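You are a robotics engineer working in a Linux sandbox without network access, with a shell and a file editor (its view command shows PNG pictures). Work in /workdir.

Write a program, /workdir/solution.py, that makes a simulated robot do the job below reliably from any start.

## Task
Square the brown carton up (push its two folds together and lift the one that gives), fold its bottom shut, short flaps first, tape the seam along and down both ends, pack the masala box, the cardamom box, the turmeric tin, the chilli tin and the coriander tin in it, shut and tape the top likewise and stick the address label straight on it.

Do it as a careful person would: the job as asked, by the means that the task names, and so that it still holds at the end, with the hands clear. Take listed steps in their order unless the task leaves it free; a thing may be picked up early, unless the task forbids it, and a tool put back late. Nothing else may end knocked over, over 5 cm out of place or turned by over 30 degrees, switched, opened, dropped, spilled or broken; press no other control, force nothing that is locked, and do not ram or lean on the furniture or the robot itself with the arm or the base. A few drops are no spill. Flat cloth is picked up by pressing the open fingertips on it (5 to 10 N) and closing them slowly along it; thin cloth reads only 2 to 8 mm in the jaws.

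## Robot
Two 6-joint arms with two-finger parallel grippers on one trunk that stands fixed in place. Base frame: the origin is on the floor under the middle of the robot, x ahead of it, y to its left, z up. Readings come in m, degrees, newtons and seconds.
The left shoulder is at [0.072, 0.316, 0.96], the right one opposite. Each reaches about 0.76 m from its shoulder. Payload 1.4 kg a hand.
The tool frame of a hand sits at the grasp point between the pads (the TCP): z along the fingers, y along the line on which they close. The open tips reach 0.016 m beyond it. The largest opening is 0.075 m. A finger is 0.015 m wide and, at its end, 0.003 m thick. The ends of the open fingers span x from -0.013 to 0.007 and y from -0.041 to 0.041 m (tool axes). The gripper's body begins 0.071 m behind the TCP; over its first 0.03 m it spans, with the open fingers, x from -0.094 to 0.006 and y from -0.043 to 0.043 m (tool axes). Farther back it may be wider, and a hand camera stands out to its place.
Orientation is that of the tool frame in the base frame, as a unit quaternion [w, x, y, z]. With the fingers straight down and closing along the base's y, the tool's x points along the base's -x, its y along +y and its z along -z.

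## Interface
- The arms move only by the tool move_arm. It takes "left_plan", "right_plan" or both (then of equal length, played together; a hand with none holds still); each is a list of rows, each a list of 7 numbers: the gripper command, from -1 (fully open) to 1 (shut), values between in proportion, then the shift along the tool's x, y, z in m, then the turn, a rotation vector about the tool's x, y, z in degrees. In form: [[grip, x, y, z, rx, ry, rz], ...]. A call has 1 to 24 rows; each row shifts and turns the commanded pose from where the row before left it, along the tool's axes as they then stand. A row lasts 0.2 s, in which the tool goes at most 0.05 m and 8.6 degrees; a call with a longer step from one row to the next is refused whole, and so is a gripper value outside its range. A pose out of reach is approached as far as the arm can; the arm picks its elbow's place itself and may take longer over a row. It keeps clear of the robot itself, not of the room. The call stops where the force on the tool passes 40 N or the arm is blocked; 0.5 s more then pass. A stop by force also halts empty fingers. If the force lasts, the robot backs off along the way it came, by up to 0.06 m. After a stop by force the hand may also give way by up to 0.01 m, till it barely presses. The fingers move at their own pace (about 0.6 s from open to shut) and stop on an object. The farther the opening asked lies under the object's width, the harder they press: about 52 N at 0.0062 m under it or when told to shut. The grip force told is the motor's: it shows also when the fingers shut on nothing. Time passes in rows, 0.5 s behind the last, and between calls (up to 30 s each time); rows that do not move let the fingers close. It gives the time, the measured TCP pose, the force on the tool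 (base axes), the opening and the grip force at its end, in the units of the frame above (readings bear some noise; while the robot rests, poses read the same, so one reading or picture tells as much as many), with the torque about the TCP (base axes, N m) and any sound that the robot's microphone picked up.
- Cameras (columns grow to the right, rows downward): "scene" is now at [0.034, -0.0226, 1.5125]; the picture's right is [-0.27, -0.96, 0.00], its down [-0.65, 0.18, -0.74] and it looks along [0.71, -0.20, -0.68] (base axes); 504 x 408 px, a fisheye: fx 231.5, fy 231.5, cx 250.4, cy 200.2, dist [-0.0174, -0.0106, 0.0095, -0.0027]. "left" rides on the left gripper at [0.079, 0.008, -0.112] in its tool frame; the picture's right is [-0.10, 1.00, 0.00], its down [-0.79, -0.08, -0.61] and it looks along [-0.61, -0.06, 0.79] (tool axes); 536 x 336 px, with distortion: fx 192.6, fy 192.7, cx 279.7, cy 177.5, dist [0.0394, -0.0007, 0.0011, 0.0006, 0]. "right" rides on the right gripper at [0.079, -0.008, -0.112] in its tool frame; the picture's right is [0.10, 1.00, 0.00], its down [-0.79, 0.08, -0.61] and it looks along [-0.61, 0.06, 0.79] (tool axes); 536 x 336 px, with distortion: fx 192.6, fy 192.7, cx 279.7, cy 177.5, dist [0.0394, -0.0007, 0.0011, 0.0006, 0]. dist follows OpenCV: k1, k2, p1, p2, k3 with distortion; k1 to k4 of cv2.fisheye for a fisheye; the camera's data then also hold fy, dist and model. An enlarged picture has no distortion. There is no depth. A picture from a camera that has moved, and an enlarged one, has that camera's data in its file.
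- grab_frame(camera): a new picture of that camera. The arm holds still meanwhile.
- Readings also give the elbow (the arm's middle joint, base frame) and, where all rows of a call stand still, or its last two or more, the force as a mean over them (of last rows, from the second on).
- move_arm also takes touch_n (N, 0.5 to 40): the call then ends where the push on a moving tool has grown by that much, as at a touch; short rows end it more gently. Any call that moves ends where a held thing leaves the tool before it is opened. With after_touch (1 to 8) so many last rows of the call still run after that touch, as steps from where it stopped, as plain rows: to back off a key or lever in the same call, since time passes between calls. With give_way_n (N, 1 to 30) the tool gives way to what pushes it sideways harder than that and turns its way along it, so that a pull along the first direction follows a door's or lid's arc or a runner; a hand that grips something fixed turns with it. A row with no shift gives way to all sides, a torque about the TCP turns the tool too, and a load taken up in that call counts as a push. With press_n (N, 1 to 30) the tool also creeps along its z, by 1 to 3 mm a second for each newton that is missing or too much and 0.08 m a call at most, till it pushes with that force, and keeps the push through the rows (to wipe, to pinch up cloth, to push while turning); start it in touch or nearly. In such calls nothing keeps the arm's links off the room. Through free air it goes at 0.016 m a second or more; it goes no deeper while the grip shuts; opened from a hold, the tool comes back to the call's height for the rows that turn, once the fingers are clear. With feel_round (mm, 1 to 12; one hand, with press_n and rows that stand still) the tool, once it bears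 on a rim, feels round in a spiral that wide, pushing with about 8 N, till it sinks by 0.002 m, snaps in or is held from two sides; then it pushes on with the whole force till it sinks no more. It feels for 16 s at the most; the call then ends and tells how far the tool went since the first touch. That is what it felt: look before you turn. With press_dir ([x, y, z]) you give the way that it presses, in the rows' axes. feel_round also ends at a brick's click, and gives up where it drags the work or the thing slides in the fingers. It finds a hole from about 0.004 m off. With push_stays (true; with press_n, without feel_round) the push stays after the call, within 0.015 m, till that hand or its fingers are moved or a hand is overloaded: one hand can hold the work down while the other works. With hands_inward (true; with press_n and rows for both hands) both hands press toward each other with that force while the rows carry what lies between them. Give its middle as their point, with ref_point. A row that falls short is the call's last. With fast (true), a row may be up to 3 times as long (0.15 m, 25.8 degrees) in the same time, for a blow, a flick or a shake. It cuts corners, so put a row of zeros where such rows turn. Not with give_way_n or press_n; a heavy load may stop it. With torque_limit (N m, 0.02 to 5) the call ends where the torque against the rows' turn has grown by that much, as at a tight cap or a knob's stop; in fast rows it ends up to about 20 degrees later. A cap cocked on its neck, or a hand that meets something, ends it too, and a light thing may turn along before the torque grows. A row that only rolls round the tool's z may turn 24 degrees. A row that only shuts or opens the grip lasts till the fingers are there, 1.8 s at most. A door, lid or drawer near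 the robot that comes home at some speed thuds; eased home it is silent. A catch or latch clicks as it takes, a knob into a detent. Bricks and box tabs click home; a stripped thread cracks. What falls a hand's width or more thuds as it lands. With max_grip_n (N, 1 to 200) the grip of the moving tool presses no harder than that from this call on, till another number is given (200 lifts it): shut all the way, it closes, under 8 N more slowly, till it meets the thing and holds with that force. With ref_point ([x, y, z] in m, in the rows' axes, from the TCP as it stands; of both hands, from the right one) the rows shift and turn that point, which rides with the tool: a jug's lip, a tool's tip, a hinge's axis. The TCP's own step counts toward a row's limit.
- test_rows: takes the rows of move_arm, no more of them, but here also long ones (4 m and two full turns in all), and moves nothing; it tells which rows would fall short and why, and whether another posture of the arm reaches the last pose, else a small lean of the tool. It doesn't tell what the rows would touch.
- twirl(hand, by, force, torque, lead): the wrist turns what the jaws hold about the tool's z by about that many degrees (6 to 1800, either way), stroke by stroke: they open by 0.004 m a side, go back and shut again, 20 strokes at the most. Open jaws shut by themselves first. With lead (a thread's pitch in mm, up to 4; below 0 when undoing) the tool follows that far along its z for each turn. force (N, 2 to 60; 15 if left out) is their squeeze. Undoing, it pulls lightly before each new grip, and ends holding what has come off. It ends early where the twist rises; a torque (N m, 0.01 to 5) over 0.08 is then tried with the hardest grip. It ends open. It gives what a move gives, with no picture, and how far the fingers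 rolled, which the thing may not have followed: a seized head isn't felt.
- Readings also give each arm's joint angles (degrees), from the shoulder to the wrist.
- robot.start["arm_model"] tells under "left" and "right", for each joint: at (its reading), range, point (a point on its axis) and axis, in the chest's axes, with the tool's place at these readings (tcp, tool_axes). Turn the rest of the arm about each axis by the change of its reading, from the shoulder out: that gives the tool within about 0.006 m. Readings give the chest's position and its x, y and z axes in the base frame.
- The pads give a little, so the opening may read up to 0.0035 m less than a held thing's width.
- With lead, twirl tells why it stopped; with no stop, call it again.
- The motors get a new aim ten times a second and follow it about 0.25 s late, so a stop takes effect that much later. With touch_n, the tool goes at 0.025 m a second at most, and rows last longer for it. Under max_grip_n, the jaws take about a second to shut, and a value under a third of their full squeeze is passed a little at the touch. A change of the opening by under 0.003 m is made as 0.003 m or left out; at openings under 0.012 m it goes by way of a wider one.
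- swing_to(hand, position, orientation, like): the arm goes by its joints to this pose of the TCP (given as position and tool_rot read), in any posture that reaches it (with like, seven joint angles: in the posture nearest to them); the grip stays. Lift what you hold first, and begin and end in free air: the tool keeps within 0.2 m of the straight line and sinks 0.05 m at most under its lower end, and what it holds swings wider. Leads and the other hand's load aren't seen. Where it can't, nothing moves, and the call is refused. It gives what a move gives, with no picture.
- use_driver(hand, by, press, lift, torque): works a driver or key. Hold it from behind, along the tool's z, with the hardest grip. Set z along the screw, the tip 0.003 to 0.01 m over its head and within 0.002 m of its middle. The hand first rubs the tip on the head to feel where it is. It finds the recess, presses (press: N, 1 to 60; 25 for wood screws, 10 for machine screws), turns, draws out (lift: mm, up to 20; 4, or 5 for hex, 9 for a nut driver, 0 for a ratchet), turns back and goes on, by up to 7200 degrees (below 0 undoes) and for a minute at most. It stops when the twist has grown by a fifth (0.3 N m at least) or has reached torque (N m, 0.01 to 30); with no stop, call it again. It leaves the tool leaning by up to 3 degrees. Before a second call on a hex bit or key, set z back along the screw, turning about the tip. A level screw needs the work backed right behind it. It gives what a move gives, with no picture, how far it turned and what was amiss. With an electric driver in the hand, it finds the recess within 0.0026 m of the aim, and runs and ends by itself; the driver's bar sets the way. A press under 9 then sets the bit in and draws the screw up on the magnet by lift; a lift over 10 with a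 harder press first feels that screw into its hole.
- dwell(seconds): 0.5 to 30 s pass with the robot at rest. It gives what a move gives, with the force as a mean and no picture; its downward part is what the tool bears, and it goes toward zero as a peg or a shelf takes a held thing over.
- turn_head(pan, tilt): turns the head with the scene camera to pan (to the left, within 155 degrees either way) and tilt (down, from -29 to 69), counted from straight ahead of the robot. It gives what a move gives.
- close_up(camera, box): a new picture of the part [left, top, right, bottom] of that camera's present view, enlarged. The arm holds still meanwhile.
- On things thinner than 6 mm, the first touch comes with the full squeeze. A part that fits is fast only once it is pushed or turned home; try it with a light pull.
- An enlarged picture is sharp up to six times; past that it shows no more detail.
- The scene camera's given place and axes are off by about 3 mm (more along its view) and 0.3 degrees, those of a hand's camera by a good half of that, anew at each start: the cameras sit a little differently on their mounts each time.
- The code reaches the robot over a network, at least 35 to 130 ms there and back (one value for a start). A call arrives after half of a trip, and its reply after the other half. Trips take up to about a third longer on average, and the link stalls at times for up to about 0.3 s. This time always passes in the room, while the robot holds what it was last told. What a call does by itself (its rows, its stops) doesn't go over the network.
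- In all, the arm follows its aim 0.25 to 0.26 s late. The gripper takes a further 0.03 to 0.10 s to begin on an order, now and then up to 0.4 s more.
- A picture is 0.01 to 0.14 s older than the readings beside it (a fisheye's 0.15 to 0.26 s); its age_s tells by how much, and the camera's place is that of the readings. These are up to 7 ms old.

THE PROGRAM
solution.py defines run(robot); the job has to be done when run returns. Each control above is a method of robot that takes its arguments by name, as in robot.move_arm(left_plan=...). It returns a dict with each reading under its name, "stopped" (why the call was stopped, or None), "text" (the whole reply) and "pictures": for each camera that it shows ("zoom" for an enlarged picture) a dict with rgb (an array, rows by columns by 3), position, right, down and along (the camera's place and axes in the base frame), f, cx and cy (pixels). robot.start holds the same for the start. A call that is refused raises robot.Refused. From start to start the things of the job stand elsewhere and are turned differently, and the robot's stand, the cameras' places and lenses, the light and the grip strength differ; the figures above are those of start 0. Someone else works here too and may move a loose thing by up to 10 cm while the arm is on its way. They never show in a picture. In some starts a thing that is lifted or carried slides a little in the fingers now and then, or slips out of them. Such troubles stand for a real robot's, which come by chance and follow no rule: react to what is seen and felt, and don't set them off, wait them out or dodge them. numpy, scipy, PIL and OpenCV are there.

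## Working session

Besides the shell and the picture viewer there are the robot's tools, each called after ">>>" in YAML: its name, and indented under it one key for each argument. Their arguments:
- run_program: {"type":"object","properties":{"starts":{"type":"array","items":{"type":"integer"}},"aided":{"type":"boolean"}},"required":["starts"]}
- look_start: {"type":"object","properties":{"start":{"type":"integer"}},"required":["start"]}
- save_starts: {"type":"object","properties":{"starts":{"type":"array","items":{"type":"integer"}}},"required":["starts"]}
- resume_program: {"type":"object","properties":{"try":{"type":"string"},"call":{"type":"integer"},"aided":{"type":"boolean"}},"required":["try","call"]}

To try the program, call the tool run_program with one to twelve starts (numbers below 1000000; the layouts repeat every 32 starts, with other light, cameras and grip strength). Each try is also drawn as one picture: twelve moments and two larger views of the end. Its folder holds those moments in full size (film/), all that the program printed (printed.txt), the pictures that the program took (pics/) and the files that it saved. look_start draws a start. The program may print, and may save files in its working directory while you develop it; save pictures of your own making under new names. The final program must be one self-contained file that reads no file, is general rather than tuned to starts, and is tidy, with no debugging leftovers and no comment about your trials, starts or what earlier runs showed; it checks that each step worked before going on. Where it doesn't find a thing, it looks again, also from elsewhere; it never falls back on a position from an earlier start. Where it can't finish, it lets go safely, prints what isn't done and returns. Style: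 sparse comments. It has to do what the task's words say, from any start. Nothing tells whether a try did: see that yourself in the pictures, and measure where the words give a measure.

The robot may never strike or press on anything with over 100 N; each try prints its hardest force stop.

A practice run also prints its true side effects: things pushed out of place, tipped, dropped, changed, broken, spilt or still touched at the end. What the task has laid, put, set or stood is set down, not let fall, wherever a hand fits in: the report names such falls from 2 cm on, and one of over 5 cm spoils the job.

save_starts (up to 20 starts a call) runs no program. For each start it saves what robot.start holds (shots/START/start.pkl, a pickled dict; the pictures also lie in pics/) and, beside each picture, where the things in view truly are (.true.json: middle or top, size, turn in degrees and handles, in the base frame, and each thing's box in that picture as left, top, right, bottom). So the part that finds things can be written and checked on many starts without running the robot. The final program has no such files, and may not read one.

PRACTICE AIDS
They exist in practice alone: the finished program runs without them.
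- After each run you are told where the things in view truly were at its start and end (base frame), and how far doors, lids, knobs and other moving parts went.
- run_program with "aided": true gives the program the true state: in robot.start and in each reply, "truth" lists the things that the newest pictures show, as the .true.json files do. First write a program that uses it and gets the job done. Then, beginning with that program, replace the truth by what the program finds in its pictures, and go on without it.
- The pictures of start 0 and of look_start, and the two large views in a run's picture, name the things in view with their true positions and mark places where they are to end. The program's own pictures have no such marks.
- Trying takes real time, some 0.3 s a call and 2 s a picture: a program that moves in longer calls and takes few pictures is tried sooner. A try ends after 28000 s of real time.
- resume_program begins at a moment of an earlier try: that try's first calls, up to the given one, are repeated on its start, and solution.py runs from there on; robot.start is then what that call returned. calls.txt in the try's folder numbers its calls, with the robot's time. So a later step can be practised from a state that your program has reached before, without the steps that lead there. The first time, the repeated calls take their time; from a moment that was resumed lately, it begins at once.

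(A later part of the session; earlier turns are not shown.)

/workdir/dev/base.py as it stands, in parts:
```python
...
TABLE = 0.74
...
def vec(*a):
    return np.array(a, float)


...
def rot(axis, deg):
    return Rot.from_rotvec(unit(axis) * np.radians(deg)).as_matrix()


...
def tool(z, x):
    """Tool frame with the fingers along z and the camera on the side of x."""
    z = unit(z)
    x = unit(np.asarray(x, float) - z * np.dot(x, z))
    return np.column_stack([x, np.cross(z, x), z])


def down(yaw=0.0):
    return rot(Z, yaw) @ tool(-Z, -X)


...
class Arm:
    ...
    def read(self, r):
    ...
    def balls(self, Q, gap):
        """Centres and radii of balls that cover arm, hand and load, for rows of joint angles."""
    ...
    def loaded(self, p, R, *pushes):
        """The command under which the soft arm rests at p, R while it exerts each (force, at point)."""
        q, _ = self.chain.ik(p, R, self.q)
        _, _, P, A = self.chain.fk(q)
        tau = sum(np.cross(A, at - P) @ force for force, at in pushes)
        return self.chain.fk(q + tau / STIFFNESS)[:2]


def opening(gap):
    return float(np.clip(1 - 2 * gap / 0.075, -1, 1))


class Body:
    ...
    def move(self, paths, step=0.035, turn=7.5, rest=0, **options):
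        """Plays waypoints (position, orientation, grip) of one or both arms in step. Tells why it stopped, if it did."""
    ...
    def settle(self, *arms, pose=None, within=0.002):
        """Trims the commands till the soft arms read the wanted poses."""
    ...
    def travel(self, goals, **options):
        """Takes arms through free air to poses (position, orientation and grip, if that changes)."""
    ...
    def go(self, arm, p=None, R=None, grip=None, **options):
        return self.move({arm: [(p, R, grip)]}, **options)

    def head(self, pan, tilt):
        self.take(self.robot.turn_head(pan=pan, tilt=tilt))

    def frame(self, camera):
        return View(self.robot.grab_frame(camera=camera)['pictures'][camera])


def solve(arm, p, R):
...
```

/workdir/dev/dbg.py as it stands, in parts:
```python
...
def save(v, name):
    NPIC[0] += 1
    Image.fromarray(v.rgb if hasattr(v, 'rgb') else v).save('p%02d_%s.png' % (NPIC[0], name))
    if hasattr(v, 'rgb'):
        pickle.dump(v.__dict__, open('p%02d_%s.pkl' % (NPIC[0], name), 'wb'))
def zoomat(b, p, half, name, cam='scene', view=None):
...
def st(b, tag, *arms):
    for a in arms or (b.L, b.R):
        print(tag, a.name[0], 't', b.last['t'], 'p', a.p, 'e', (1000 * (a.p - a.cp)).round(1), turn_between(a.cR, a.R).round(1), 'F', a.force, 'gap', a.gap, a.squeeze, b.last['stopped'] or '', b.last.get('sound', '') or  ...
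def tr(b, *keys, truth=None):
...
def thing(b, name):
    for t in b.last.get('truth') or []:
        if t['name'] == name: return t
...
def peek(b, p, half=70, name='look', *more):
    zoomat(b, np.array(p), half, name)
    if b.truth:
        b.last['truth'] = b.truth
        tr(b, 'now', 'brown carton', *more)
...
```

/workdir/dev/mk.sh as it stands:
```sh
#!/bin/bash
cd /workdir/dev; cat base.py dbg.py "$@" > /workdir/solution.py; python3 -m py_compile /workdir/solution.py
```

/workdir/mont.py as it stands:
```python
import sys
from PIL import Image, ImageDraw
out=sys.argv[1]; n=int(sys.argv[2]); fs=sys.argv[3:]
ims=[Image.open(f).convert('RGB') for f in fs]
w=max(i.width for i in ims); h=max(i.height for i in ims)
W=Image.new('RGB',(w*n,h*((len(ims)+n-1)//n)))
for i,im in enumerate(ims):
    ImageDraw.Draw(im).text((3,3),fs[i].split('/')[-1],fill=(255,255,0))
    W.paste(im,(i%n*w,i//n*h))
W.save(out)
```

```bash
cd /workdir; grep -h "gun err" runs/*/printed.txt | sort | uniq -c | head -20; cat runs/038_start28/printed.txt | cut -c1-200 | head -50; cat dev/e23.py | head -30
```

```text
      1    gun err centre [  24.   32. -157.] handle [  23.   32. -150.] tilt 0 -46.0 [0.74, 0.798]
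      1    gun err centre [ 2. -5. -4.] handle [ 9. -6. -3.] tilt 89 157.0 [0.834, 1.163]
      1    gun err centre [ 29.   3. -40.] handle [ 28.   4. -33.] tilt 0 -46.0 [0.74, 0.798]
      1    gun err centre [-0. -4. -3.] handle [ 7. -5. -2.] tilt 88 175.0 [0.85, 1.166]
      1    gun err centre [-2. -2. -5.] handle [ 6. -2. -4.] tilt 88 177.0 [0.849, 1.164]
      1    gun err centre [-3. -3. -1.] handle [-3. -1.  0.] tilt 1 -47.0 [0.74, 0.799]
      1    gun err centre [-6. -2. -2.] handle [-5. -0. -1.] tilt 2 -47.0 [0.848, 0.918]
restored from /workdir/runs/036_start28/state.pkl 0.0005 259.9
[-0.124, -0.05, 7.0, 0.0, 0.0] [-117.   -9.  -59.] g -2 F [-11.   1.  -4.]
   [t=263.4] heard: rip
[-0.124, -0.03, 7.0, -1.0, 0.0] [-124.   -0.  -38.] g 0 F [-8. -0. -7.]
   [t=264.8] heard: rip
[-0.124, -0.0, 7.0, -1.0, 0.0] [-43. -14.   4.] g -14 F [ 4. -3. -4.]
   [t=266.6] heard: rip
[-0.124, -0.01, 0.0, -1.0, 0.0] [-115.   17.    4.] g -1 F [ 2. -2.  1.]
[-0.103, 0.02, 0.0, 0.0, 10.0] [-98.  -1.  16.] g 8 F [-5.  4. -2.]
   [t=270.9] heard: rip
[-0.103, 0.012, 0.3, 7.0, 12.0] [-92.  -3.   6.] g 9 F [-3.  2.  8.]
   [t=273.0] heard: rip
[-0.05, 0.012, 1.0, 7.0, 15.0] [-47.   7.  13.] g 13 F [-4.  2.  8.]
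   [t=289.2] heard: rip, rip
[0.02, 0.012, 1.0, 7.0, 30.0] [24.  6. 16.] g 28 F [-2.  2.  6.]
   [t=292.6] heard: rip, rip
[0.08, 0.012, 1.0, 7.0, 50.0] [87. -4. 16.] g 48 F [-1. -2.  6.]
[0.093, 0.012, 1.0, 7.0, 54.0] [97. -7. 12.] g 52 F [-1. -3.  6.]
   [t=296.3] heard: rip
[0.1, 0.02, 0.0, 0.0, 54.0] [108.  -4.  19.] g 51 F [-2. -3. -6.]
[0.13, -0.006, 0.0, 0.0, 54.0] [136.  -6.  -9.] g 51 F [-1.  1. -2.]
   [t=300.0] heard: rip
[0.124, -0.006, -7.0, 0.0, 54.0] [118. -13.  -6.] g 53 F [ 4. -1. -4.]
   [t=301.8] heard: rip
[0.124, -0.05, -7.0, 1.0, 54.0] [116. -13. -54.] g 54 F [ 5. -1. -2.]
   truth: bbf=90; brown carton [0.416, -0.067, 0.866] yaw -25.0 tilt 90; btf=1; bw=93; fbf=90; lbf=91; lw=87; rbf=92
[0.124, -0.05, -5.0, 0.0, 46.0] [110.   1. -46.] g 47 F [ 3. -1. -7.]
   [t=305.1] heard: snap
[0.124, -0.05, -5.0, 0.0, 40.0] [111.   4. -45.] g 41 F [ 4. -1. -6.]
[0.17, -0.05, 0.0, 0.0, 40.0] [179.  13. -50.] g 37 F [-1. -5. -5.]
[0.17, 0.05, 0.0, 0.0, 0.0] [171.  15.  58.] g -1 F [ 2. -5. -9.]
   [t=314.0] left hand out of reach, approached as far as the arm can: row 8 (row 8: joint 4 at its end (1 is at the shoulder); short by 0.006 m and 0.0 degrees)
   truth: bbf=90; brown carton [0.421, -0.075, 0.866] yaw -23.0 tilt 90; btf=1; bw=93; fbf=90; lbf=91; lw=87; rbf=92
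def run(robot):
    b = Body(robot); L, R = b.L, b.R
    c, n = vec(0.4503, -0.006, 0), vec(0.3907, 0.9205, 0)
    def hands(P, n, phi, F, off=0.0, lean=0):
        d = rot(n, -phi) @ -Z
        zl = unit(d - n); Rl = rot(np.cross(n, Z), lean) @ tool(zl, -n)
        zr = unit(-Z + 1.8 * n); Rr = tool(zr, -n)
        tl, tr_ = P + (0.0765 + off) * n, P - (0.0765 + off) * n
        pl, pr = tl - Rl @ vec(0.005, 0, 0.016), tr_ - Rr @ vec(-0.005, 0, 0.016)
        return {L: (*L.loaded(pl, Rl, (-F * n, tl)), opening(0.055)), R: (*R.loaded(pr, Rr, (F * n, tr_)), 1)}
    def show(tag):
        w = thing(b, 'brown carton'); print(tag, b.last['t'], w and (w['centre'], w['yaw'], w['tilt'], w['foot_top_z']), L.force, R.force, L.torque, R.torque)
    b.move({a: [(a.cp + 0.02 * Z,)] for a in (L, R)}, step=0.004); show('up')
    b.move({a: [w] for a, w in hands(c + 0.92 * Z, n, 75, 14).items()}, step=0.006, turn=3); show(75)
    for i in range(3): b.take(robot.dwell(seconds=4)); b.move({L: [(None,)]}); show('wait')
    for attempt in range(3):
        for phi in (65, 55, 45, 30, 15):
            b.move({a: [w] for a, w in hands(c + 0.92 * Z, n, phi, 14).items()}, step=0.006, turn=4); show(phi)
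            if thing(b, 'brown carton')['centre'][2] < 0.9: break
        else: return
        b.move({a: [w] for a, w in hands(c + 0.92 * Z, n, phi, 0, 0.03).items()}, step=0.006, turn=4)
        b.move({a: [w] for a, w in hands(c + 0.89 * Z, n, 85, 0, 0.04).items()})
        c, t, n = frame(b); print(c, n)
        b.move({a: [w] for a, w in hands(c + 0.868 * Z, n, 85, 0, 0.02).items()}); b.settle(L, R)
        b.move({a: [w] for a, w in hands(c + 0.868 * Z, n, 85, 12).items()}, step=0.006, rest=1)
        b.move({a: [w] for a, w in hands(c + 0.92 * Z, n, 85, 14).items()}, step=0.006); show('up')
```

```bash
cd /workdir/dev; cat > job.py <<'EOF'


LENGTH, WIDTH, HEIGHT, FLAP = 0.22, 0.15, 0.101, 0.076
ROLLER = vec(0.1425, -0.0505, 0)
GUN_AT, GUN_GRIP = vec(-0.047, -0.0178, -0.002), rot(Y, -15) @ tool(-Z, X)


class Failed(Exception):
    pass


def heading(v):
    return np.degrees(np.arctan2(v[1], v[0]))


def sincos(deg):
    return np.sin(np.radians(deg)), np.cos(np.radians(deg))


def pitched(arm, p, R, margin=5):
    """R with the fingers leant outward as far as the arm needs to reach p."""
    axis = np.cross(p - vec(0.06, 0.3 * arm.side, 0), Z)
    return next((Q for Q in (rot(axis, a) @ R for a in range(0, 70, 4)) if solve(arm, p, Q)[1] > margin), R)


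class Box:
    """The standing carton: t runs along the seam to the robot's left, n across it away from the robot."""

    def __init__(self, x, y, yaw, rim):
        self.c, self.yaw = vec(x, y, rim), yaw
        self.t = rot(Z, yaw) @ X
        self.n = np.cross(self.t, Z)

    def at(self, s=0.0, w=0.0, h=0.0):
        return self.c + s * self.t + w * self.n + h * Z

    def block(self, above, around=0.0):
        high = self.c[2] + above - TABLE
        return [(self.at(h=above - high / 2), rot(Z, self.yaw), vec(LENGTH + around, WIDTH + around, high))]

    def flap_pose(self, arm, short, angle, face=1, force=0.0):
        """The shut fingertips on the flap of that arm's side, from outside (face 1) or from inside."""
        t, n = self.t, self.n
        inward = -arm.side * (t if short else n)
        hinge = self.c - inward * (LENGTH if short else WIDTH) / 2
        if short and arm.side > 0:
            R = tool(-Z + np.interp(angle, (30, 120), (0.7, 0.45)) * inward, t)
        elif short:
            R, hinge = tool(-Z + np.interp(angle, (-30, 0, 120), (0.95, 0.75, 0.45)) * n, -n), hinge - 0.015 * n
        elif arm.side > 0:
            R, hinge = tool(-Z + 0.8 * inward - 0.7 * t, t), hinge - np.interp(angle, (0, 45), (0, 0.035)) * t
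        else:
            R = tool(-Z + 0.6 * inward - 0.1 * t, t)
        s, k = sincos(angle)
        along, normal = s * inward + k * Z, face * (s * Z - k * inward)
        tip = hinge + 0.056 * along + 0.006 * normal
        if face * angle < 0:
            tip = hinge + FLAP * along - 0.02 * Z - 0.006 * face * inward
        p = tip - 0.016 * R[:, 2]
        return (*arm.loaded(p, R, (-force * normal, tip)), 1) if force else (p, R, 1)

    def bar_pose(self, h):
        """The slanted back of the right fingers level over both short flaps."""
        R = rot(self.t, -5) @ tool(-Z - 0.79 * self.t, -self.t)
        return self.at(-0.058, -0.027, h) - R @ vec(-0.005, 0, 0.016), R, 1


def reach_flaps(b, box, arms, short, angle, face=1):
    goal = {a: box.flap_pose(a, short, angle, face) for a in arms}
    over = {a: p * vec(1, 1, 0) + (box.c[2] + 0.11) * Z for a, (p, R, _) in goal.items()}
    b.travel({a: (over[a], pitched(a, over[a], goal[a][1]), 1) for a in arms})
    b.settle(*arms, within=0.004)
    b.move({a: [goal[a]] for a in arms}, step=0.02)


def sweep(b, box, arms, short, start, end, face=1, force=0.0):
    angles = np.linspace(start, end, 2 + int(abs(end - start) / 15))[1:]
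    b.move({a: [box.flap_pose(a, short, k, face, force) for k in angles] for a in arms}, step=0.016, rest=int(force > 0))


def rise(b, box, *arms):
    b.move({a: [(p := a.cp * vec(1, 1, 0) + (box.c[2] + 0.11) * Z, pitched(a, p, a.cR))] for a in arms})


def shut_flaps(b, box, spread):
    L, R = b.L, b.R
    b.blocks['carton'] = box.block(0.07, 0.1 if spread else 0.01)
    start = -45 if spread else -15
    reach_flaps(b, box, (L, R), True, start)
    sweep(b, box, (L, R), True, start, 125, force=2); tr(b, 'now', 'brown carton')
    sweep(b, box, (L, R), True, 125, 50)
    rise(b, box, L, R)
    reach_flaps(b, box, (L,), False, start)
    b.travel({R: box.bar_pose(0.1)})
    b.move({R: [box.bar_pose(0.05)]})
    b.settle(R)
    b.move({R: [box.bar_pose(-0.004)]}, step=0.012, rest=1); tr(b, 'now', 'brown carton')
    sweep(b, box, (L,), False, start, 54, force=3); st(b, 'long'); tr(b, 'now', 'brown carton')
    b.move({R: [box.bar_pose(0.055)]}, step=0.025); tr(b, 'now', 'brown carton')
    b.move({R: [box.bar_pose(0.085), box.bar_pose(0.12)], L: [box.flap_pose(L, False, a, 1, 3) for a in (62, 80)]}, step=0.02); tr(b, 'now', 'brown carton')
    b.blocks['carton'] = box.block(0.07, 0.01)
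    reach_flaps(b, box, (R,), False, start)
    sweep(b, box, (R,), False, start, 80, force=3); tr(b, 'now', 'brown carton')
    sweep(b, box, (L, R), False, 80, 93, force=3); st(b, 'shut'); tr(b, 'now', 'brown carton')
    sweep(b, box, (L, R), False, 93, 35)
    rise(b, box, L, R); tr(b, 'now', 'brown carton')
    b.blocks['carton'] = box.block(0.055, 0.01)
EOF
cat > truthsee.py <<'EOF'
def true_box(b, up):
    peek(b, vec(0.44, 0.02, 0.85), 110)
    w = thing(b, 'brown carton'); d = rot(Z, w['yaw'] + (-90 if up else 90)) @ X
    c = np.array(w['centre']) + 0.0765 * d
    n = d if d @ vec(0.47, 0.88, 0) > 0 else -d
    box = Box(c[0], c[1], heading(np.cross(Z, n)), 0.841 if up else 0.917); print('box', box.c, round(box.yaw))
    return box
def truthblocks(b, *skip):
    T = {t['name']: t for t in b.last.get('truth') or []}
    for name, size in (('masala box', (0.085, 0.048, 0.036)), ('cardamom box', (0.085, 0.048, 0.036)), ('turmeric tin', (0.054, 0.054, 0.041)), ('chilli tin', (0.054, 0.054, 0.041)),
                       ('coriander tin', (0.054, 0.054, 0.041)), ('red tape gun', (0.31, 0.125, 0.058)), ('label feeder', (0.12, 0.118, 0.075))):
        if name in T and name not in skip: b.blocks[name] = [(np.array(T[name]['centre']), rot(Z, T[name]['yaw']), np.array(size))]
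    b.blocks['card'] = [(vec(0.8, 0, 0.87), np.eye(3), vec(0.14, 0.5, 0.26))]
EOF
cat > e26.py <<'EOF'
def run(robot):
    b = Body(robot); L, R = b.L, b.R
    b.head(0, 45); v = b.frame('scene'); zoomat(b, vec(0.78, 0, 0.8), 60, 'card', view=v); b.head(0, 58)
    box = true_box(b, True); truthblocks(b)
    shut_flaps(b, box, True)
    b.travel({R: (vec(0.33, -0.33, 0.98), down(), -1), L: (vec(0.33, 0.33, 0.98), down(), 1)})
    box = true_box(b, True); peek(b, vec(0.375, -0.22, 0.77), 70, 'gun', 'red tape gun'); b.go(R)
EOF
./mk.sh job.py truthsee.py e26.py
```

```text
(no output)
```

>>> resume_program:
  try: "049_start28"
  call: 286
  aided: true

```text
start 28: the program ran to its end; ended at 606 s after 40 calls; force stops 0; side effects: none; picture: runs/052_start28/film.png
truly, at the start (base frame, m): brown carton middle [0.415, 0.075, 0.742], turned -90.0 degrees; masala box middle [0.49, 0.444, 0.758], turned -144.0 degrees; brown carton inside top [0.37, 0.075, 0.818], turned -90.0 degrees; cardamom box middle [0.553, 0.277, 0.758], turned 27.0 degrees; turmeric tin middle [0.27, 0.364, 0.76], turned -55.0 degrees; chilli tin middle [0.374, 0.37, 0.76], turned 18.0 degrees; coriander tin middle [0.624, 0.187, 0.76], turned -115.0 degrees; address label middle [0.405, -0.43, 0.815], turned -90.0 degrees; label feeder middle [0.431, -0.43, 0.777], turned -90.0 degrees; red tape gun middle [0.438, -0.281, 0.769], turned 2.0 degrees; brown carton left bottom flap middle [0.33, 0.11, 0.748], turned to 0.0 degrees (shut 90.0, open 0.0); brown carton left wall middle [0.415, 0.11, 0.748], turned to 2.0 degrees (shut 90.0, open 0.0); brown carton front bottom flap middle [0.326, 0.075, 0.742], turned to 0.0 degrees (shut 90.0, open 0.0); brown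 carton left top flap middle [0.5, 0.11, 0.748], turned to 0.0 degrees (shut 90.0, open 0.0); brown carton right bottom flap middle [0.33, -0.11, 0.744], turned to -0.0 degrees (shut 90.0, open 0.0); brown carton front top flap middle [0.504, 0.075, 0.742], turned to 0.0 degrees (shut 90.0, open 0.0)
truly, at the end (base frame, m): brown carton middle [0.576, -0.098, 0.792], turned 152.0 degrees; masala box middle [0.636, -0.095, 0.765], turned 156.0 degrees; brown carton inside top [0.612, -0.03, 0.748], turned 152.0 degrees; cardamom box middle [0.664, -0.03, 0.765], turned -30.0 degrees; turmeric tin middle [0.33, 0.427, 0.76], turned -58.0 degrees; chilli tin middle [0.547, 0.034, 0.768], turned -21.0 degrees; coriander tin middle [0.624, 0.187, 0.76], turned -115.0 degrees; address label middle [0.405, -0.43, 0.815], turned -90.0 degrees; red tape gun middle [0.375, -0.224, 0.769], turned -42.0 degrees; label feeder middle [0.431, -0.43, 0.777], turned -90.0 degrees; brown carton front top flap middle [0.568, -0.112, 0.878], turned to -24.6 degrees (shut 90.0, open 0.0); brown carton right top flap middle [0.484, 0.036, 0.864], turned to -48.7 degrees (shut 90.0, open 0.0); brown carton right wall middle [0.51, 0.024, 0.792], turned to 87.4 degrees (shut 90.0, open 0.0); brown carton back top flap middle [0.651, 0.057, 0.876], turned to -29.3 degrees (shut 90.0, open 0.0); brown carton front bottom flap middle [0.594, -0.065, 0.742], turned to 90.1 degrees (shut 90.0, open 0.0)
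truly, parts that move: brown carton left bottom flap turns from 90 (shut) to 0 (open) degrees: 0 at the start, 0 to 89.9 on the way, 89.9 at the end; brown carton left wall turns from 90 (shut) to 0 (open) degrees: 2 at the start, 2 to 87.4 on the way, 87.4 at the end; brown carton front bottom flap turns from 90 (shut) to 0 (open) degrees: 0 at the start, 0 to 90.1 on the way, 90.1 at the end; brown carton left top flap turns from 90 (shut) to 0 (open) degrees: 0 at the start, -67.3 to 0 on the way, -43.3 at the end; brown carton right bottom flap turns from 90 (shut) to 0 (open) degrees: -0 at the start, -0 to 89.9 on the way, 89.8 at the end; brown carton front top flap turns from 90 (shut) to 0 (open) degrees: 0 at the start, -27.1 to 0 on the way, -24.6 at the end; brown carton right top flap turns from 90 (shut) to 0 (open) degrees: -29.5 at the start, -88.1 to -29.3 on the way, -48.7 at the end; brown carton back top flap turns from 90 (shut) to 0 (open) degrees: -29.3 at the start, -29.3 to -29.3 on the way, -29.3 at the end
restored from /workdir/runs/049_start28/state.pkl 0.0005 539.5
   truth: brown carton [0.416, -0.029, 0.792] yaw 152.0 tilt 90; btf=-29; bw=93; ftf=-24; rbf=90; rtf=-30; rw=87
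box [0.4519 0.0385 0.841 ] 152
   truth: bbf=90; brown carton [0.54, -0.09, 0.792] yaw 151.0 tilt 90; btf=-29; bw=93; fbf=90; ftf=-24; rbf=90; rtf=-47; rw=87
   truth: bbf=90; brown carton [0.575, -0.098, 0.792] yaw 152.0 tilt 90; btf=-29; bw=93; fbf=90; ftf=-24; rbf=90; rtf=-85; rw=87
long l t 578.9 p [0.4875 0.0607 0.8873] e [-2.7 -2.5  0.9] [1.4 0.8 1.1] F [-2.1  0.5  2. ] gap 0.0 18.6  
long r t 578.9 p [ 0.4845 -0.0122  0.8598] e [-0.  -1.3  7.2] [0.1 1.3 0.2] F [-4.7  0.5  8.5] gap 0.0 45.0  
   truth: bbf=90; brown carton [0.575, -0.098, 0.792] yaw 152.0 tilt 90; btf=-29; bw=93; fbf=90; ftf=-24; rbf=90; rtf=-85; rw=87
   truth: bbf=90; brown carton [0.575, -0.098, 0.792] yaw 152.0 tilt 90; btf=-29; bw=93; fbf=90; ftf=-24; rbf=90; rtf=-50; rw=87
   truth: bbf=90; brown carton [0.575, -0.099, 0.792] yaw 152.0 tilt 90; btf=-29; bw=93; fbf=90; ftf=-24; rbf=90; rtf=-70; rw=87
   truth: bbf=90; brown carton [0.575, -0.099, 0.792] yaw 152.0 tilt 90; btf=-29; bw=93; fbf=90; ftf=-26; rbf=90; rtf=-82; rw=87
shut l t 596.9 p [0.484  0.0505 0.8548] e [-3.3 -4.6  6.5] [2.1 0.1 0.7] F [-1.1  1.2  5.7] gap 0.0 19.2  
shut r t 596.9 p [0.4306 0.0107 0.8657] e [-1.9  2.3 15.2] [-1.2 -0.3  0.7] F [-13.2  -7.   23.4] gap 0.0 43.3  
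   truth: bbf=90; brown carton [0.575, -0.099, 0.792] yaw 152.0 tilt 90; btf=-29; bw=93; fbf=90; ftf=-27; rbf=90; rtf=-88; rw=87
   truth: bbf=90; brown carton [0.576, -0.098, 0.792] yaw 152.0 tilt 90; btf=-29; bw=93; fbf=90; ftf=-25; rbf=90; rtf=-49; rw=87
   truth: brown carton [0.576, -0.098, 0.792] yaw 152.0 tilt 90; btf=-29; fbf=90; ftf=-25; rtf=-49; rw=87
box [ 0.6119 -0.0305  0.841 ] 152
   truth: brown carton [0.576, -0.098, 0.792] yaw 152.0 tilt 90; btf=-29; fbf=90; ftf=-25; red tape gun [0.375, -0.224, 0.769] yaw -42.0 tilt 0; rtf=-49; rw=87
```

```bash
cd /workdir/dev; sed -i 's/    start = -45 if spread else -15/    start = -60 if spread else -15/' job.py; ./mk.sh job.py truthsee.py e26.py; cd ..; python3 mont.py /tmp/m.png 2 runs/052_start28/p01*.png
```

```text
(no output)
```

>>> resume_program:
  try: "049_start28"
  call: 286
  aided: true

```text
start 28: the program ran to its end; ended at 606 s after 37 calls; force stops 0; side effects: none; picture: runs/053_start28/film.png
truly, at the start (base frame, m): brown carton middle [0.415, 0.075, 0.742], turned -90.0 degrees; masala box middle [0.49, 0.444, 0.758], turned -144.0 degrees; brown carton inside top [0.37, 0.075, 0.818], turned -90.0 degrees; cardamom box middle [0.553, 0.277, 0.758], turned 27.0 degrees; turmeric tin middle [0.27, 0.364, 0.76], turned -55.0 degrees; chilli tin middle [0.374, 0.37, 0.76], turned 18.0 degrees; coriander tin middle [0.624, 0.187, 0.76], turned -115.0 degrees; address label middle [0.405, -0.43, 0.815], turned -90.0 degrees; label feeder middle [0.431, -0.43, 0.777], turned -90.0 degrees; red tape gun middle [0.438, -0.281, 0.769], turned 2.0 degrees; brown carton left bottom flap middle [0.33, 0.11, 0.748], turned to 0.0 degrees (shut 90.0, open 0.0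); brown carton left wall middle [0.415, 0.11, 0.748], turned to 2.0 degrees (shut 90.0, open 0.0); brown carton front bottom flap middle [0.326, 0.075, 0.742], turned to 0.0 degrees (shut 90.0, open 0.0); brown carton left top flap middle [0.5, 0.11, 0.748], turned to 0.0 degrees (shut 90.0, open 0.0); brown carton right bottom flap middle [0.33, -0.11, 0.744], turned to -0.0 degrees (shut 90.0, open 0.0); brown carton front top flap middle [0.504, 0.075, 0.742], turned to 0.0 degrees (shut 90.0, open 0.0)
truly, at the end (base frame, m): brown carton middle [0.41, -0.035, 0.792], turned 147.0 degrees; masala box middle [0.472, -0.038, 0.765], turned 150.0 degrees; brown carton inside top [0.452, 0.029, 0.748], turned 147.0 degrees; cardamom box middle [0.506, 0.023, 0.765], turned -35.0 degrees; turmeric tin middle [0.33, 0.427, 0.76], turned -58.0 degrees; chilli tin middle [0.394, 0.099, 0.768], turned -26.0 degrees; coriander tin middle [0.624, 0.187, 0.76], turned -115.0 degrees; address label middle [0.405, -0.43, 0.815], turned -90.0 degrees; red tape gun middle [0.375, -0.224, 0.769], turned -42.0 degrees; label feeder middle [0.431, -0.43, 0.777], turned -90.0 degrees; brown carton right top flap middle [0.389, 0.072, 0.84], turned to 88.6 degrees (shut 90.0, open 0.0); brown carton right wall middle [0.356, 0.092, 0.792], turned to 87.4 degrees (shut 90.0, open 0.0); brown carton back top flap middle [0.474, 0.073, 0.869], turned to 46.9 degrees (shut 90.0, open 0.0); brown carton back wall middle [0.489, 0.096, 0.792], turned to 92.6 degrees (shut 90.0, open 0.0); brown carton front top flap middle [0.425, -0.013, 0.87], turned to 45.8 degrees (shut 90.0, open 0.0); brown carton back bottom flap middle [0.468, 0.064, 0.742], turned to 90.1 degrees (shut 90.0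, open 0.0)
truly, parts that move: brown carton left bottom flap turns from 90 (shut) to 0 (open) degrees: 0 at the start, 0 to 89.9 on the way, 89.8 at the end; brown carton left wall turns from 90 (shut) to 0 (open) degrees: 2 at the start, 2 to 87.4 on the way, 87.4 at the end; brown carton front bottom flap turns from 90 (shut) to 0 (open) degrees: 0 at the start, 0 to 90.1 on the way, 90.1 at the end; brown carton left top flap turns from 90 (shut) to 0 (open) degrees: 0 at the start, -44 to 125.8 on the way, 88.6 at the end; brown carton right bottom flap turns from 90 (shut) to 0 (open) degrees: -0 at the start, -0 to 89.9 on the way, 89.8 at the end; brown carton front top flap turns from 90 (shut) to 0 (open) degrees: 0 at the start, -24.3 to 90.3 on the way, 45.8 at the end; brown carton right top flap turns from 90 (shut) to 0 (open) degrees: -29.5 at the start, -29.5 to 120.9 on the way, 88.6 at the end; brown carton back top flap turns from 90 (shut) to 0 (open) degrees: -29.3 at the start, -29.3 to 90.3 on the way, 46.9 at the end
restored from /workdir/runs/049_start28/state.pkl 0.0005 539.5
   truth: brown carton [0.416, -0.029, 0.792] yaw 152.0 tilt 90; btf=-29; bw=93; ftf=-24; rbf=90; rtf=-30; rw=87
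box [0.4519 0.0385 0.841 ] 152
   truth: brown carton [0.414, -0.026, 0.792] yaw 151.0 tilt 90; bw=93; ftf=-24; lbf=90; ltf=126; lw=87; rbf=90; rtf=121; rw=87
   truth: brown carton [0.41, -0.026, 0.792] yaw 150.0 tilt 90; btf=-29; bw=93; fbf=90; ftf=-24; lbf=90; ltf=91; lw=87; rtf=91
long l t 578.2 p [0.4789 0.0653 0.889 ] e [-11.3   2.1   2.6] [ 2.2  2.3 -0.1] F [1.  5.1 5.5] gap 0.0 18.6  
long r t 578.2 p [ 0.4887 -0.0152  0.8624] e [ 4.2 -4.3  9.8] [-0.6  2.8  0. ] F [-0.3 -4.   4.7] gap 0.0 44.7  
   truth: brown carton [0.409, -0.031, 0.792] yaw 148.0 tilt 90; btf=52; bw=93; fbf=90; ftf=-24; lbf=90; ltf=90; lw=87; rtf=92
   truth: bbf=90; brown carton [0.409, -0.035, 0.792] yaw 147.0 tilt 90; btf=51; bw=93; ftf=-24; lbf=90; ltf=85; lw=87; rtf=89
   truth: bbf=90; brown carton [0.41, -0.037, 0.792] yaw 147.0 tilt 90; btf=73; bw=93; ftf=-24; lbf=90; ltf=88; lw=87; rtf=89
   truth: bbf=90; brown carton [0.41, -0.035, 0.792] yaw 147.0 tilt 90; btf=76; bw=93; fbf=90; ftf=83; ltf=90; lw=87; rtf=89
shut l t 596.6 p [0.4771 0.0499 0.8562] e [-10.2  -5.2   7.9] [4.  1.2 0.3] F [0.1 2.8 8.8] gap 0.0 18.8  
shut r t 596.6 p [0.4325 0.0118 0.8644] e [-0.   3.4 13.9] [-1.9  0.2  1. ] F [-0.5 -6.3 12.7] gap 0.0 44.4  
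   truth: bbf=90; brown carton [0.41, -0.035, 0.792] yaw 147.0 tilt 90; btf=90; bw=93; fbf=90; ftf=90; ltf=90; lw=87; rtf=90
   truth: brown carton [0.41, -0.035, 0.792] yaw 147.0 tilt 90; btf=47; bw=93; fbf=90; ftf=46; ltf=89; lw=87; rtf=89; rw=87
   truth: brown carton [0.41, -0.035, 0.792] yaw 147.0 tilt 90; btf=47; bw=93; ftf=46; rbf=90; rtf=89; rw=87
box [0.4517 0.0292 0.841 ] 147
   truth: brown carton [0.41, -0.035, 0.792] yaw 147.0 tilt 90; btf=47; bw=93; ftf=46; rbf=90; red tape gun [0.375, -0.224, 0.769] yaw -42.0 tilt 0; rtf=89; rw=87
```

View /workdir/runs/052_start28/p01_card.png

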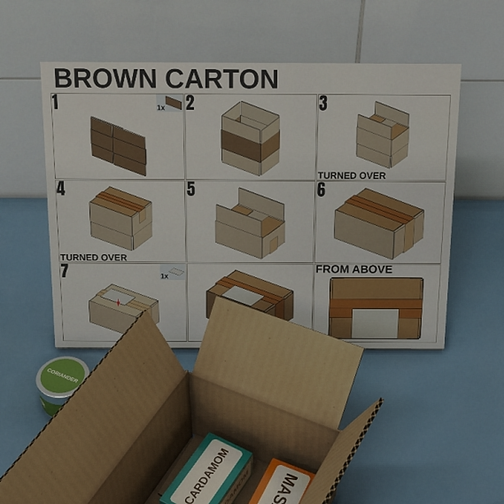

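```bash
cd /workdir/dev; tail -3 ../runs/053_start28/calls.txt; cat >> job.py <<'EOF'


def gun_balls():
    s = [(x, -0.0178, 0, 0.017) for x in np.linspace(-0.14, -0.03, 6)]
    s += [(0.037 + 0.04 * np.cos(a), 0.0085 + 0.04 * np.sin(a), z, 0.015) for a in np.linspace(0, 6, 12) for z in (-0.015, 0.015)]
    s += [(x, y, z, 0.012) for x, y in ((0.1425, -0.0505), (0.12, -0.04), (0.1, -0.03)) for z in (-0.018, 0.018)]
    return np.array(s)


def carry(arm, balls, at, grip):
    """Tells the planner of a load whose balls are given in its own frame, in which the tool is at (at, grip)."""
    arm.load = np.c_[(balls[:, :3] - at) @ grip, balls[:, 3]]


def take_gun(b, centre, yaw, at, grip):
    R, G = b.R, rot(Z, yaw)
    p = centre + G @ at
    b.travel({R: (p + 0.06 * Z, G @ grip, -1)})
    b.settle(R); save(b.frame('right'), 'gunover')
    b.go(R, p, step=0.012)
    b.go(R, grip=1, max_grip_n=200); st(b, 'gun', R); save(b.frame('right'), 'gunheld')
    b.blocks.pop('red tape gun', None)
    carry(R, gun_balls(), at, grip)
    b.go(R, p + 0.07 * Z, step=0.02)


def lay_gun(b, centre, yaw, at, grip):
    R, G = b.R, rot(Z, yaw)
    p = centre + G @ at
    b.travel({R: (p + 0.06 * Z, G @ grip)})
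    b.settle(R)
    b.go(R, p - 0.002 * Z, step=0.01, rest=1); st(b, 'laid', R)
    b.go(R, grip=-1)
    R.load = np.zeros((0, 4))
    b.go(R, p + 0.07 * Z, step=0.02)
    b.blocks['red tape gun'] = [(centre, G, vec(0.31, 0.125, 0.058))]


class Taping:
    """Steers the gun's roller in the seam's plane: s along the seam, h above the top, lean toward the robot."""

    def __init__(self, b, box):
        self.b, self.box = b, box
        self.shift = vec(0, 0, 0.005)

    def pose(self, s, h, lean, along=0.0, onto=0.0):
        t, (sin, cos) = self.box.t, sincos(lean)
        G = np.column_stack([-Z * cos - t * sin, Z * sin - t * cos, self.box.n])
        r = self.box.at(*(self.shift + (s, 0, h)))
        p, R = r + G @ (GUN_AT - ROLLER), G @ GUN_GRIP
        return self.b.R.loaded(p, R, (along * t - onto * Z, r), (5 * Z, r + G @ (0.02 * X - ROLLER)))

    def roller(self):
        R, box = self.b.R, self.box
        r = R.p + R.R @ GUN_GRIP.T @ (ROLLER - GUN_AT) - box.c
        return vec(r @ box.t, r @ box.n, r[2]) - self.shift

    def play(self, *way, step=0.01):
        R = self.b.R
        why = self.b.move({R: [self.pose(*w) for w in way]}, step=step, turn=4, rest=1)
        r = self.roller()
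        print(np.round(way[-1], 3).tolist(), (1000 * r).round(), 'F', vec(R.force @ self.box.t, R.force @ self.box.n, R.force[2]).round(), why)
        R.trim = R.trim - 0.5 * r[1] * self.box.n
        return r
EOF
cat > e27.py <<'EOF'
def gunerr(b):
    g = thing(b, 'red tape gun'); R = b.R
    if not g: return print('   gun unseen')
    G = R.R @ GUN_GRIP.T; o = R.p - G @ GUN_AT
    c, h = np.array(g['centre']), np.array(g['handles'][0])
    h0 = o + G @ vec(-0.0927, -0.0178, 0)
    print('   gun err centre', (1000 * (c - o)).round(), 'handle', (1000 * (h - h0)).round(), 'tilt', g['tilt'], g['yaw'], g['foot_top_z'])
    return (c - o) + ((c - o) - (h - h0)) * 1.5
def run(robot):
    b = Body(robot); L, R = b.L, b.R
    box = true_box(b, True); truthblocks(b); t, n = box.t, box.n; b.blocks['carton'] = box.block(0.055, 0.01)
    g = thing(b, 'red tape gun')
    take_gun(b, np.array(g['centre']), g['yaw'], GUN_AT, GUN_GRIP)
    RL = tool(-Z - 0.6 * t, t); pl = box.at(0.06, 0, 0.004) - 0.014 * RL[:, 2]
    b.travel({L: (pl + 0.09 * Z, RL, opening(0.06))}); b.settle(L); save(b.frame('left'), 'prepin')
    b.move({L: [L.loaded(pl + 0.004 * Z, RL, (-14 * Z, pl))]}, step=0.012, rest=2); st(b, 'pin', L); tr(b, 'now', 'brown carton')
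    b.blocks['carton'] = box.block(0.01, 0.01)
    T = Taping(b, box)
    b.travel({R: T.pose(-0.15, 0.03, 0)})
    for h in (0.03, -0.05):
        for k in range(2):
            r = T.play((-0.15, h, 0), step=0.015); R.trim = R.trim - (r[0] + 0.15) * t - (r[2] - h) * Z
        peek(b, box.at(-0.12, 0, 0.06), 70, 'hover'); gunerr(b)
        v = b.frame('left'); save(v, 'left'); zoomat(b, box.at(-0.12, 0, 0.04), 60, 'leftzoom', cam='left', view=v); save(b.frame('right'), 'right')
    b.memo.update(box=box); b.go(R)
EOF
./mk.sh job.py truthsee.py e27.py; sed -i 's/b.memo.update(box=box)/b.memo.update(box=(box.c[0], box.c[1], box.yaw, box.c[2]))/' e27.py;  ./mk.sh job.py truthsee.py e27.py
```

```text
321 604.4 s close_up
322 604.6 s close_up
323 605.5 s move_arm
```

>>> resume_program:
  try: "053_start28"
  call: 323
  aided: true

```text
start 28: the program crashed; ended at 626 s after 17 calls; force stops 0; side effects: spice carton back top is still touched; spice carton front top is still touched; tape gun is still touched; picture: runs/054_start28/film.png
truly, at the start (base frame, m): brown carton middle [0.415, 0.075, 0.742], turned -90.0 degrees; masala box middle [0.49, 0.444, 0.758], turned -144.0 degrees; brown carton inside top [0.37, 0.075, 0.818], turned -90.0 degrees; cardamom box middle [0.553, 0.277, 0.758], turned 27.0 degrees; turmeric tin middle [0.27, 0.364, 0.76], turned -55.0 degrees; chilli tin middle [0.374, 0.37, 0.76], turned 18.0 degrees; coriander tin middle [0.624, 0.187, 0.76], turned -115.0 degrees; address label middle [0.405, -0.43, 0.815], turned -90.0 degrees; label feeder middle [0.431, -0.43, 0.777], turned -90.0 degrees; red tape gun middle [0.438, -0.281, 0.769], turned 2.0 degrees; brown carton left bottom flap middle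 [0.33, 0.11, 0.748], turned to 0.0 degrees (shut 90.0, open 0.0); brown carton left wall middle [0.415, 0.11, 0.748], turned to 2.0 degrees (shut 90.0, open 0.0); brown carton front bottom flap middle [0.326, 0.075, 0.742], turned to 0.0 degrees (shut 90.0, open 0.0); brown carton left top flap middle [0.5, 0.11, 0.748], turned to 0.0 degrees (shut 90.0, open 0.0); brown carton right bottom flap middle [0.33, -0.11, 0.744], turned to -0.0 degrees (shut 90.0, open 0.0); brown carton front top flap middle [0.504, 0.075, 0.742], turned to 0.0 degrees (shut 90.0, open 0.0)
truly, at the end (base frame, m): brown carton middle [0.41, -0.035, 0.792], turned 147.0 degrees; masala box middle [0.472, -0.038, 0.765], turned 150.0 degrees; cardamom box middle [0.506, 0.023, 0.765], turned -35.0 degrees; turmeric tin middle [0.33, 0.427, 0.76], turned -58.0 degrees; coriander tin middle [0.624, 0.187, 0.76], turned -115.0 degrees; address label middle [0.405, -0.43, 0.815], turned -90.0 degrees; brown carton right top flap middle [0.389, 0.072, 0.839], turned to 90.0 degrees (shut 90.0, open 0.0); red tape gun middle [0.366, -0.226, 0.83], turned -42.0 degrees; brown carton right wall middle [0.356, 0.092, 0.792], turned to 87.4 degrees (shut 90.0, open 0.0); brown carton back top flap middle [0.468, 0.064, 0.843], turned to 90.3 degrees (shut 90.0, open 0.0); brown carton front top flap middle [0.431, -0.004, 0.843], turned to 89.5 degrees (shut 90.0, open 0.0); brown carton back wall middle [0.489, 0.096, 0.792], turned to 92.6 degrees (shut 90.0, open 0.0); brown carton back bottom flap middle [0.468, 0.064, 0.742], turned to 90.1 degrees (shut 90.0, open 0.0); brown carton front bottom flap middle [0.431, -0.004, 0.742], turned to 90.1 degrees (shut 90.0, open 0.0); brown carton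 left top flap middle [0.51, -0.011, 0.839], turned to 90.0 degrees (shut 90.0, open 0.0); brown carton left bottom flap middle [0.51, -0.011, 0.745], turned to 89.8 degrees (shut 90.0, open 0.0)
truly, parts that move: brown carton left bottom flap turns from 90 (shut) to 0 (open) degrees: 0 at the start, 0 to 89.9 on the way, 89.8 at the end; brown carton left wall turns from 90 (shut) to 0 (open) degrees: 2 at the start, 2 to 87.4 on the way, 87.4 at the end; brown carton front bottom flap turns from 90 (shut) to 0 (open) degrees: 0 at the start, 0 to 90.1 on the way, 90.1 at the end; brown carton left top flap turns from 90 (shut) to 0 (open) degrees: 0 at the start, -44 to 125.8 on the way, 90 at the end; brown carton right bottom flap turns from 90 (shut) to 0 (open) degrees: -0 at the start, -0 to 89.9 on the way, 89.8 at the end; brown carton front top flap turns from 90 (shut) to 0 (open) degrees: 0 at the start, -24.3 to 90.3 on the way, 89.5 at the end; brown carton right top flap turns from 90 (shut) to 0 (open) degrees: -29.5 at the start, -29.5 to 120.9 on the way, 90 at the end; brown carton back top flap turns from 90 (shut) to 0 (open) degrees: -29.3 at the start, -29.3 to 90.3 on the way, 90.3 at the end
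restored from /workdir/runs/053_start28/state.pkl 0.0005 605.5
   truth: bbf=90; brown carton [0.41, -0.035, 0.792] yaw 147.0 tilt 90; btf=47; bw=93; ftf=46; rtf=89; rw=87
box [0.4517 0.0292 0.841 ] 147
gun r t 616.2 p [ 0.3299 -0.2039  0.7675] e [1.7 1.9 0.5] [ 0.3  0.4 -0.2] F [-0.79  0.95  5.69] gap 0.0221 57.9  
pin l t 626.3 p [0.3786 0.079  0.8582] e [11.5 -6.2 14.8] [-0.3 -4.2 -0.5] F [-4.51  0.56 25.54] gap 0.0591 0.0  
   truth: bbf=90; brown carton [0.41, -0.035, 0.792] yaw 147.0 tilt 90; btf=90; bw=93; fbf=90; ftf=90; lbf=90; ltf=90; rtf=90; rw=87
Traceback (most recent call last):
  File "solution.py", line 623, in run
    b.travel({R: T.pose(-0.15, 0.03, 0)})
                 ~~~~~~^^^^^^^^^^^^^^^^
  File "solution.py", line 578, in pose
    return self.b.R.loaded(p, R, (along * t - onto * Z, r), (5 * Z, r + G @ (0.02 * X - ROLLER)))
           ~~~~~~~~~~~~~~~^^^^^^^^^^^^^^^^^^^^^^^^^^^^^^^^^^^^^^^^^^^^^^^^^^^^^^^^^^^^^^^^^^^^^^^
  File "solution.py", line 128, in loaded
    q, _ = self.chain.ik(p, R, self.q)
           ~~~~~~~~~~~~~^^^^^^^^^^^^^^
  File "solution.py", line 83, in ik
    e = np.r_[p - pc, 0.2 * Rot.from_matrix(R @ Rc.T).as_rotvec()]
                            ~~~~~~~~~~~~~~~^^^^^^^^^^
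  File "scipy/spatial/transform/_rotation.pyx", line 1143, in scipy.spatial.transform._rotation.Rotation.from_matrix
ValueError: Non-positive determinant (left-handed or null coordinate frame) in rotation matrix 0: [[ 0.5719  0.6225  0.5342]
 [-0.3317 -0.4201  0.8447]
 [-0.7502  0.6603  0.0338]].
```

```bash
cd /workdir/dev; tail -2 ../runs/054_start28/calls.txt; sed -i 's/Z \* sin - t \* cos, self.box.n\])/Z * sin - t * cos, -self.box.n])/' job.py
python3 - <<'EOF'
s=open('e27.py').read()
a=s.index("    box = true_box"); e=s.index("    b.blocks['carton'] = box.block(0.01")
s=s[:a]+"    box = true_box(b, True); truthblocks(b, 'red tape gun'); t, n = box.t, box.n; carry(R, gun_balls(), GUN_AT, GUN_GRIP)\n"+s[e:]
open('e27.py','w').write(s)
EOF
./mk.sh job.py truthsee.py e27.py
```

```text
339 623.3 s grab_frame
340 626.3 s move_arm
```

>>> resume_program:
  try: "054_start28"
  call: 340
  aided: true

```text
start 28: the program ran to its end; ended at 638 s after 16 calls; force stops 0; side effects: spice carton back top is still touched; spice carton front top is still touched; tape gun is still touched; picture: runs/055_start28/film.png
truly, at the start (base frame, m): brown carton middle [0.415, 0.075, 0.742], turned -90.0 degrees; masala box middle [0.49, 0.444, 0.758], turned -144.0 degrees; brown carton inside top [0.37, 0.075, 0.818], turned -90.0 degrees; cardamom box middle [0.553, 0.277, 0.758], turned 27.0 degrees; turmeric tin middle [0.27, 0.364, 0.76], turned -55.0 degrees; chilli tin middle [0.374, 0.37, 0.76], turned 18.0 degrees; coriander tin middle [0.624, 0.187, 0.76], turned -115.0 degrees; address label middle [0.405, -0.43, 0.815], turned -90.0 degrees; label feeder middle [0.431, -0.43, 0.777], turned -90.0 degrees; red tape gun middle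 [0.438, -0.281, 0.769], turned 2.0 degrees; brown carton left bottom flap middle [0.33, 0.11, 0.748], turned to 0.0 degrees (shut 90.0, open 0.0); brown carton left wall middle [0.415, 0.11, 0.748], turned to 2.0 degrees (shut 90.0, open 0.0); brown carton front bottom flap middle [0.326, 0.075, 0.742], turned to 0.0 degrees (shut 90.0, open 0.0); brown carton left top flap middle [0.5, 0.11, 0.748], turned to 0.0 degrees (shut 90.0, open 0.0); brown carton right bottom flap middle [0.33, -0.11, 0.744], turned to -0.0 degrees (shut 90.0, open 0.0); brown carton front top flap middle [0.504, 0.075, 0.742], turned to 0.0 degrees (shut 90.0, open 0.0)
truly, at the end (base frame, m): brown carton middle [0.41, -0.035, 0.792], turned 147.0 degrees; turmeric tin middle [0.33, 0.427, 0.76], turned -58.0 degrees; coriander tin middle [0.624, 0.187, 0.76], turned -115.0 degrees; address label middle [0.405, -0.43, 0.815], turned -90.0 degrees; brown carton right top flap middle [0.389, 0.072, 0.839], turned to 90.0 degrees (shut 90.0, open 0.0); red tape gun middle [0.615, -0.083, 0.933], turned 158.0 degrees; brown carton right wall middle [0.356, 0.092, 0.792], turned to 87.4 degrees (shut 90.0, open 0.0); brown carton back top flap middle [0.468, 0.064, 0.843], turned to 90.3 degrees (shut 90.0, open 0.0); brown carton front top flap middle [0.431, -0.004, 0.843], turned to 89.5 degrees (shut 90.0, open 0.0); brown carton back wall middle [0.489, 0.096, 0.792], turned to 92.6 degrees (shut 90.0, open 0.0); brown carton left top flap middle [0.51, -0.011, 0.839], turned to 90.0 degrees (shut 90.0, open 0.0); brown carton left wall middle [0.543, -0.031, 0.792], turned to 87.4 degrees (shut 90.0, open 0.0); leaflet middle [0.789, 0.0, 0.873], turned -90.0 degrees; label feeder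 middle [0.431, -0.43, 0.777], turned -90.0 degrees
truly, parts that move: brown carton left bottom flap turns from 90 (shut) to 0 (open) degrees: 0 at the start, 0 to 0 on the way, 0 at the end; brown carton left wall turns from 90 (shut) to 0 (open) degrees: 2 at the start, 2 to 87.4 on the way, 87.4 at the end; brown carton front bottom flap turns from 90 (shut) to 0 (open) degrees: 0 at the start, 0 to 0 on the way, 0 at the end; brown carton left top flap turns from 90 (shut) to 0 (open) degrees: 0 at the start, 0 to 90 on the way, 90 at the end; brown carton right bottom flap turns from 90 (shut) to 0 (open) degrees: -0 at the start, -0 to -0 on the way, -0 at the end; brown carton front top flap turns from 90 (shut) to 0 (open) degrees: 0 at the start, 0 to 89.5 on the way, 89.5 at the end; brown carton right top flap turns from 90 (shut) to 0 (open) degrees: 88.6 at the start, 88.6 to 90 on the way, 90 at the end; brown carton right wall turns from 90 (shut) to 0 (open) degrees: 87.4 at the start, 87.4 to 87.4 on the way, 87.4 at the end
restored from /workdir/runs/054_start28/state.pkl 0.0005 626.3
   truth: brown carton [0.41, -0.035, 0.792] yaw 147.0 tilt 90; btf=90; bw=93; ftf=90; ltf=90; lw=87; rtf=90; rw=87
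box [0.4517 0.0292 0.841 ] 147
[-0.15, 0.03, 0.0] [-152.    8.   39.] F [ 1. -1. -3.] None
[-0.15, 0.03, 0.0] [-149.    5.   24.] F [-5.  5. -3.] None
   truth: brown carton [0.41, -0.035, 0.792] yaw 147.0 tilt 90; btf=90; bw=93; ftf=90; ltf=90; lw=87; rtf=90; rw=87
   gun err centre [-2. -2. -8.] handle [ 5. -2. -6.] tilt 89 168.0 [0.848, 1.162]
[-0.15, -0.05, 0.0] [-152.    2.  -43.] F [-0.  1. -1.] None
[-0.15, -0.05, 0.0] [-150.    1.  -50.] F [ 0.  1. -2.] None
   truth: brown carton [0.41, -0.035, 0.792] yaw 147.0 tilt 90; btf=90; bw=93; ftf=90; ltf=90; lw=87; rtf=90; rw=87
   gun err centre [-2. -2. -6.] handle [ 5. -3. -4.] tilt 89 159.0 [0.777, 1.089]
```

```bash
cd /workdir; ls runs/055_start28 runs/054_start28 | grep png; python3 mont.py /tmp/m.png 4 runs/055_start28/p0[2-9]*.png runs/054_start28/p0[2-4]*.png
```

```text
film.png
p01_look.png
p02_gunover.png
p03_gunheld.png
p04_prepin.png
film.png
p01_look.png
p02_hover.png
p03_left.png
p04_leftzoom.png
p05_right.png
p06_hover.png
p07_left.png
p08_leftzoom.png
p09_right.png
```

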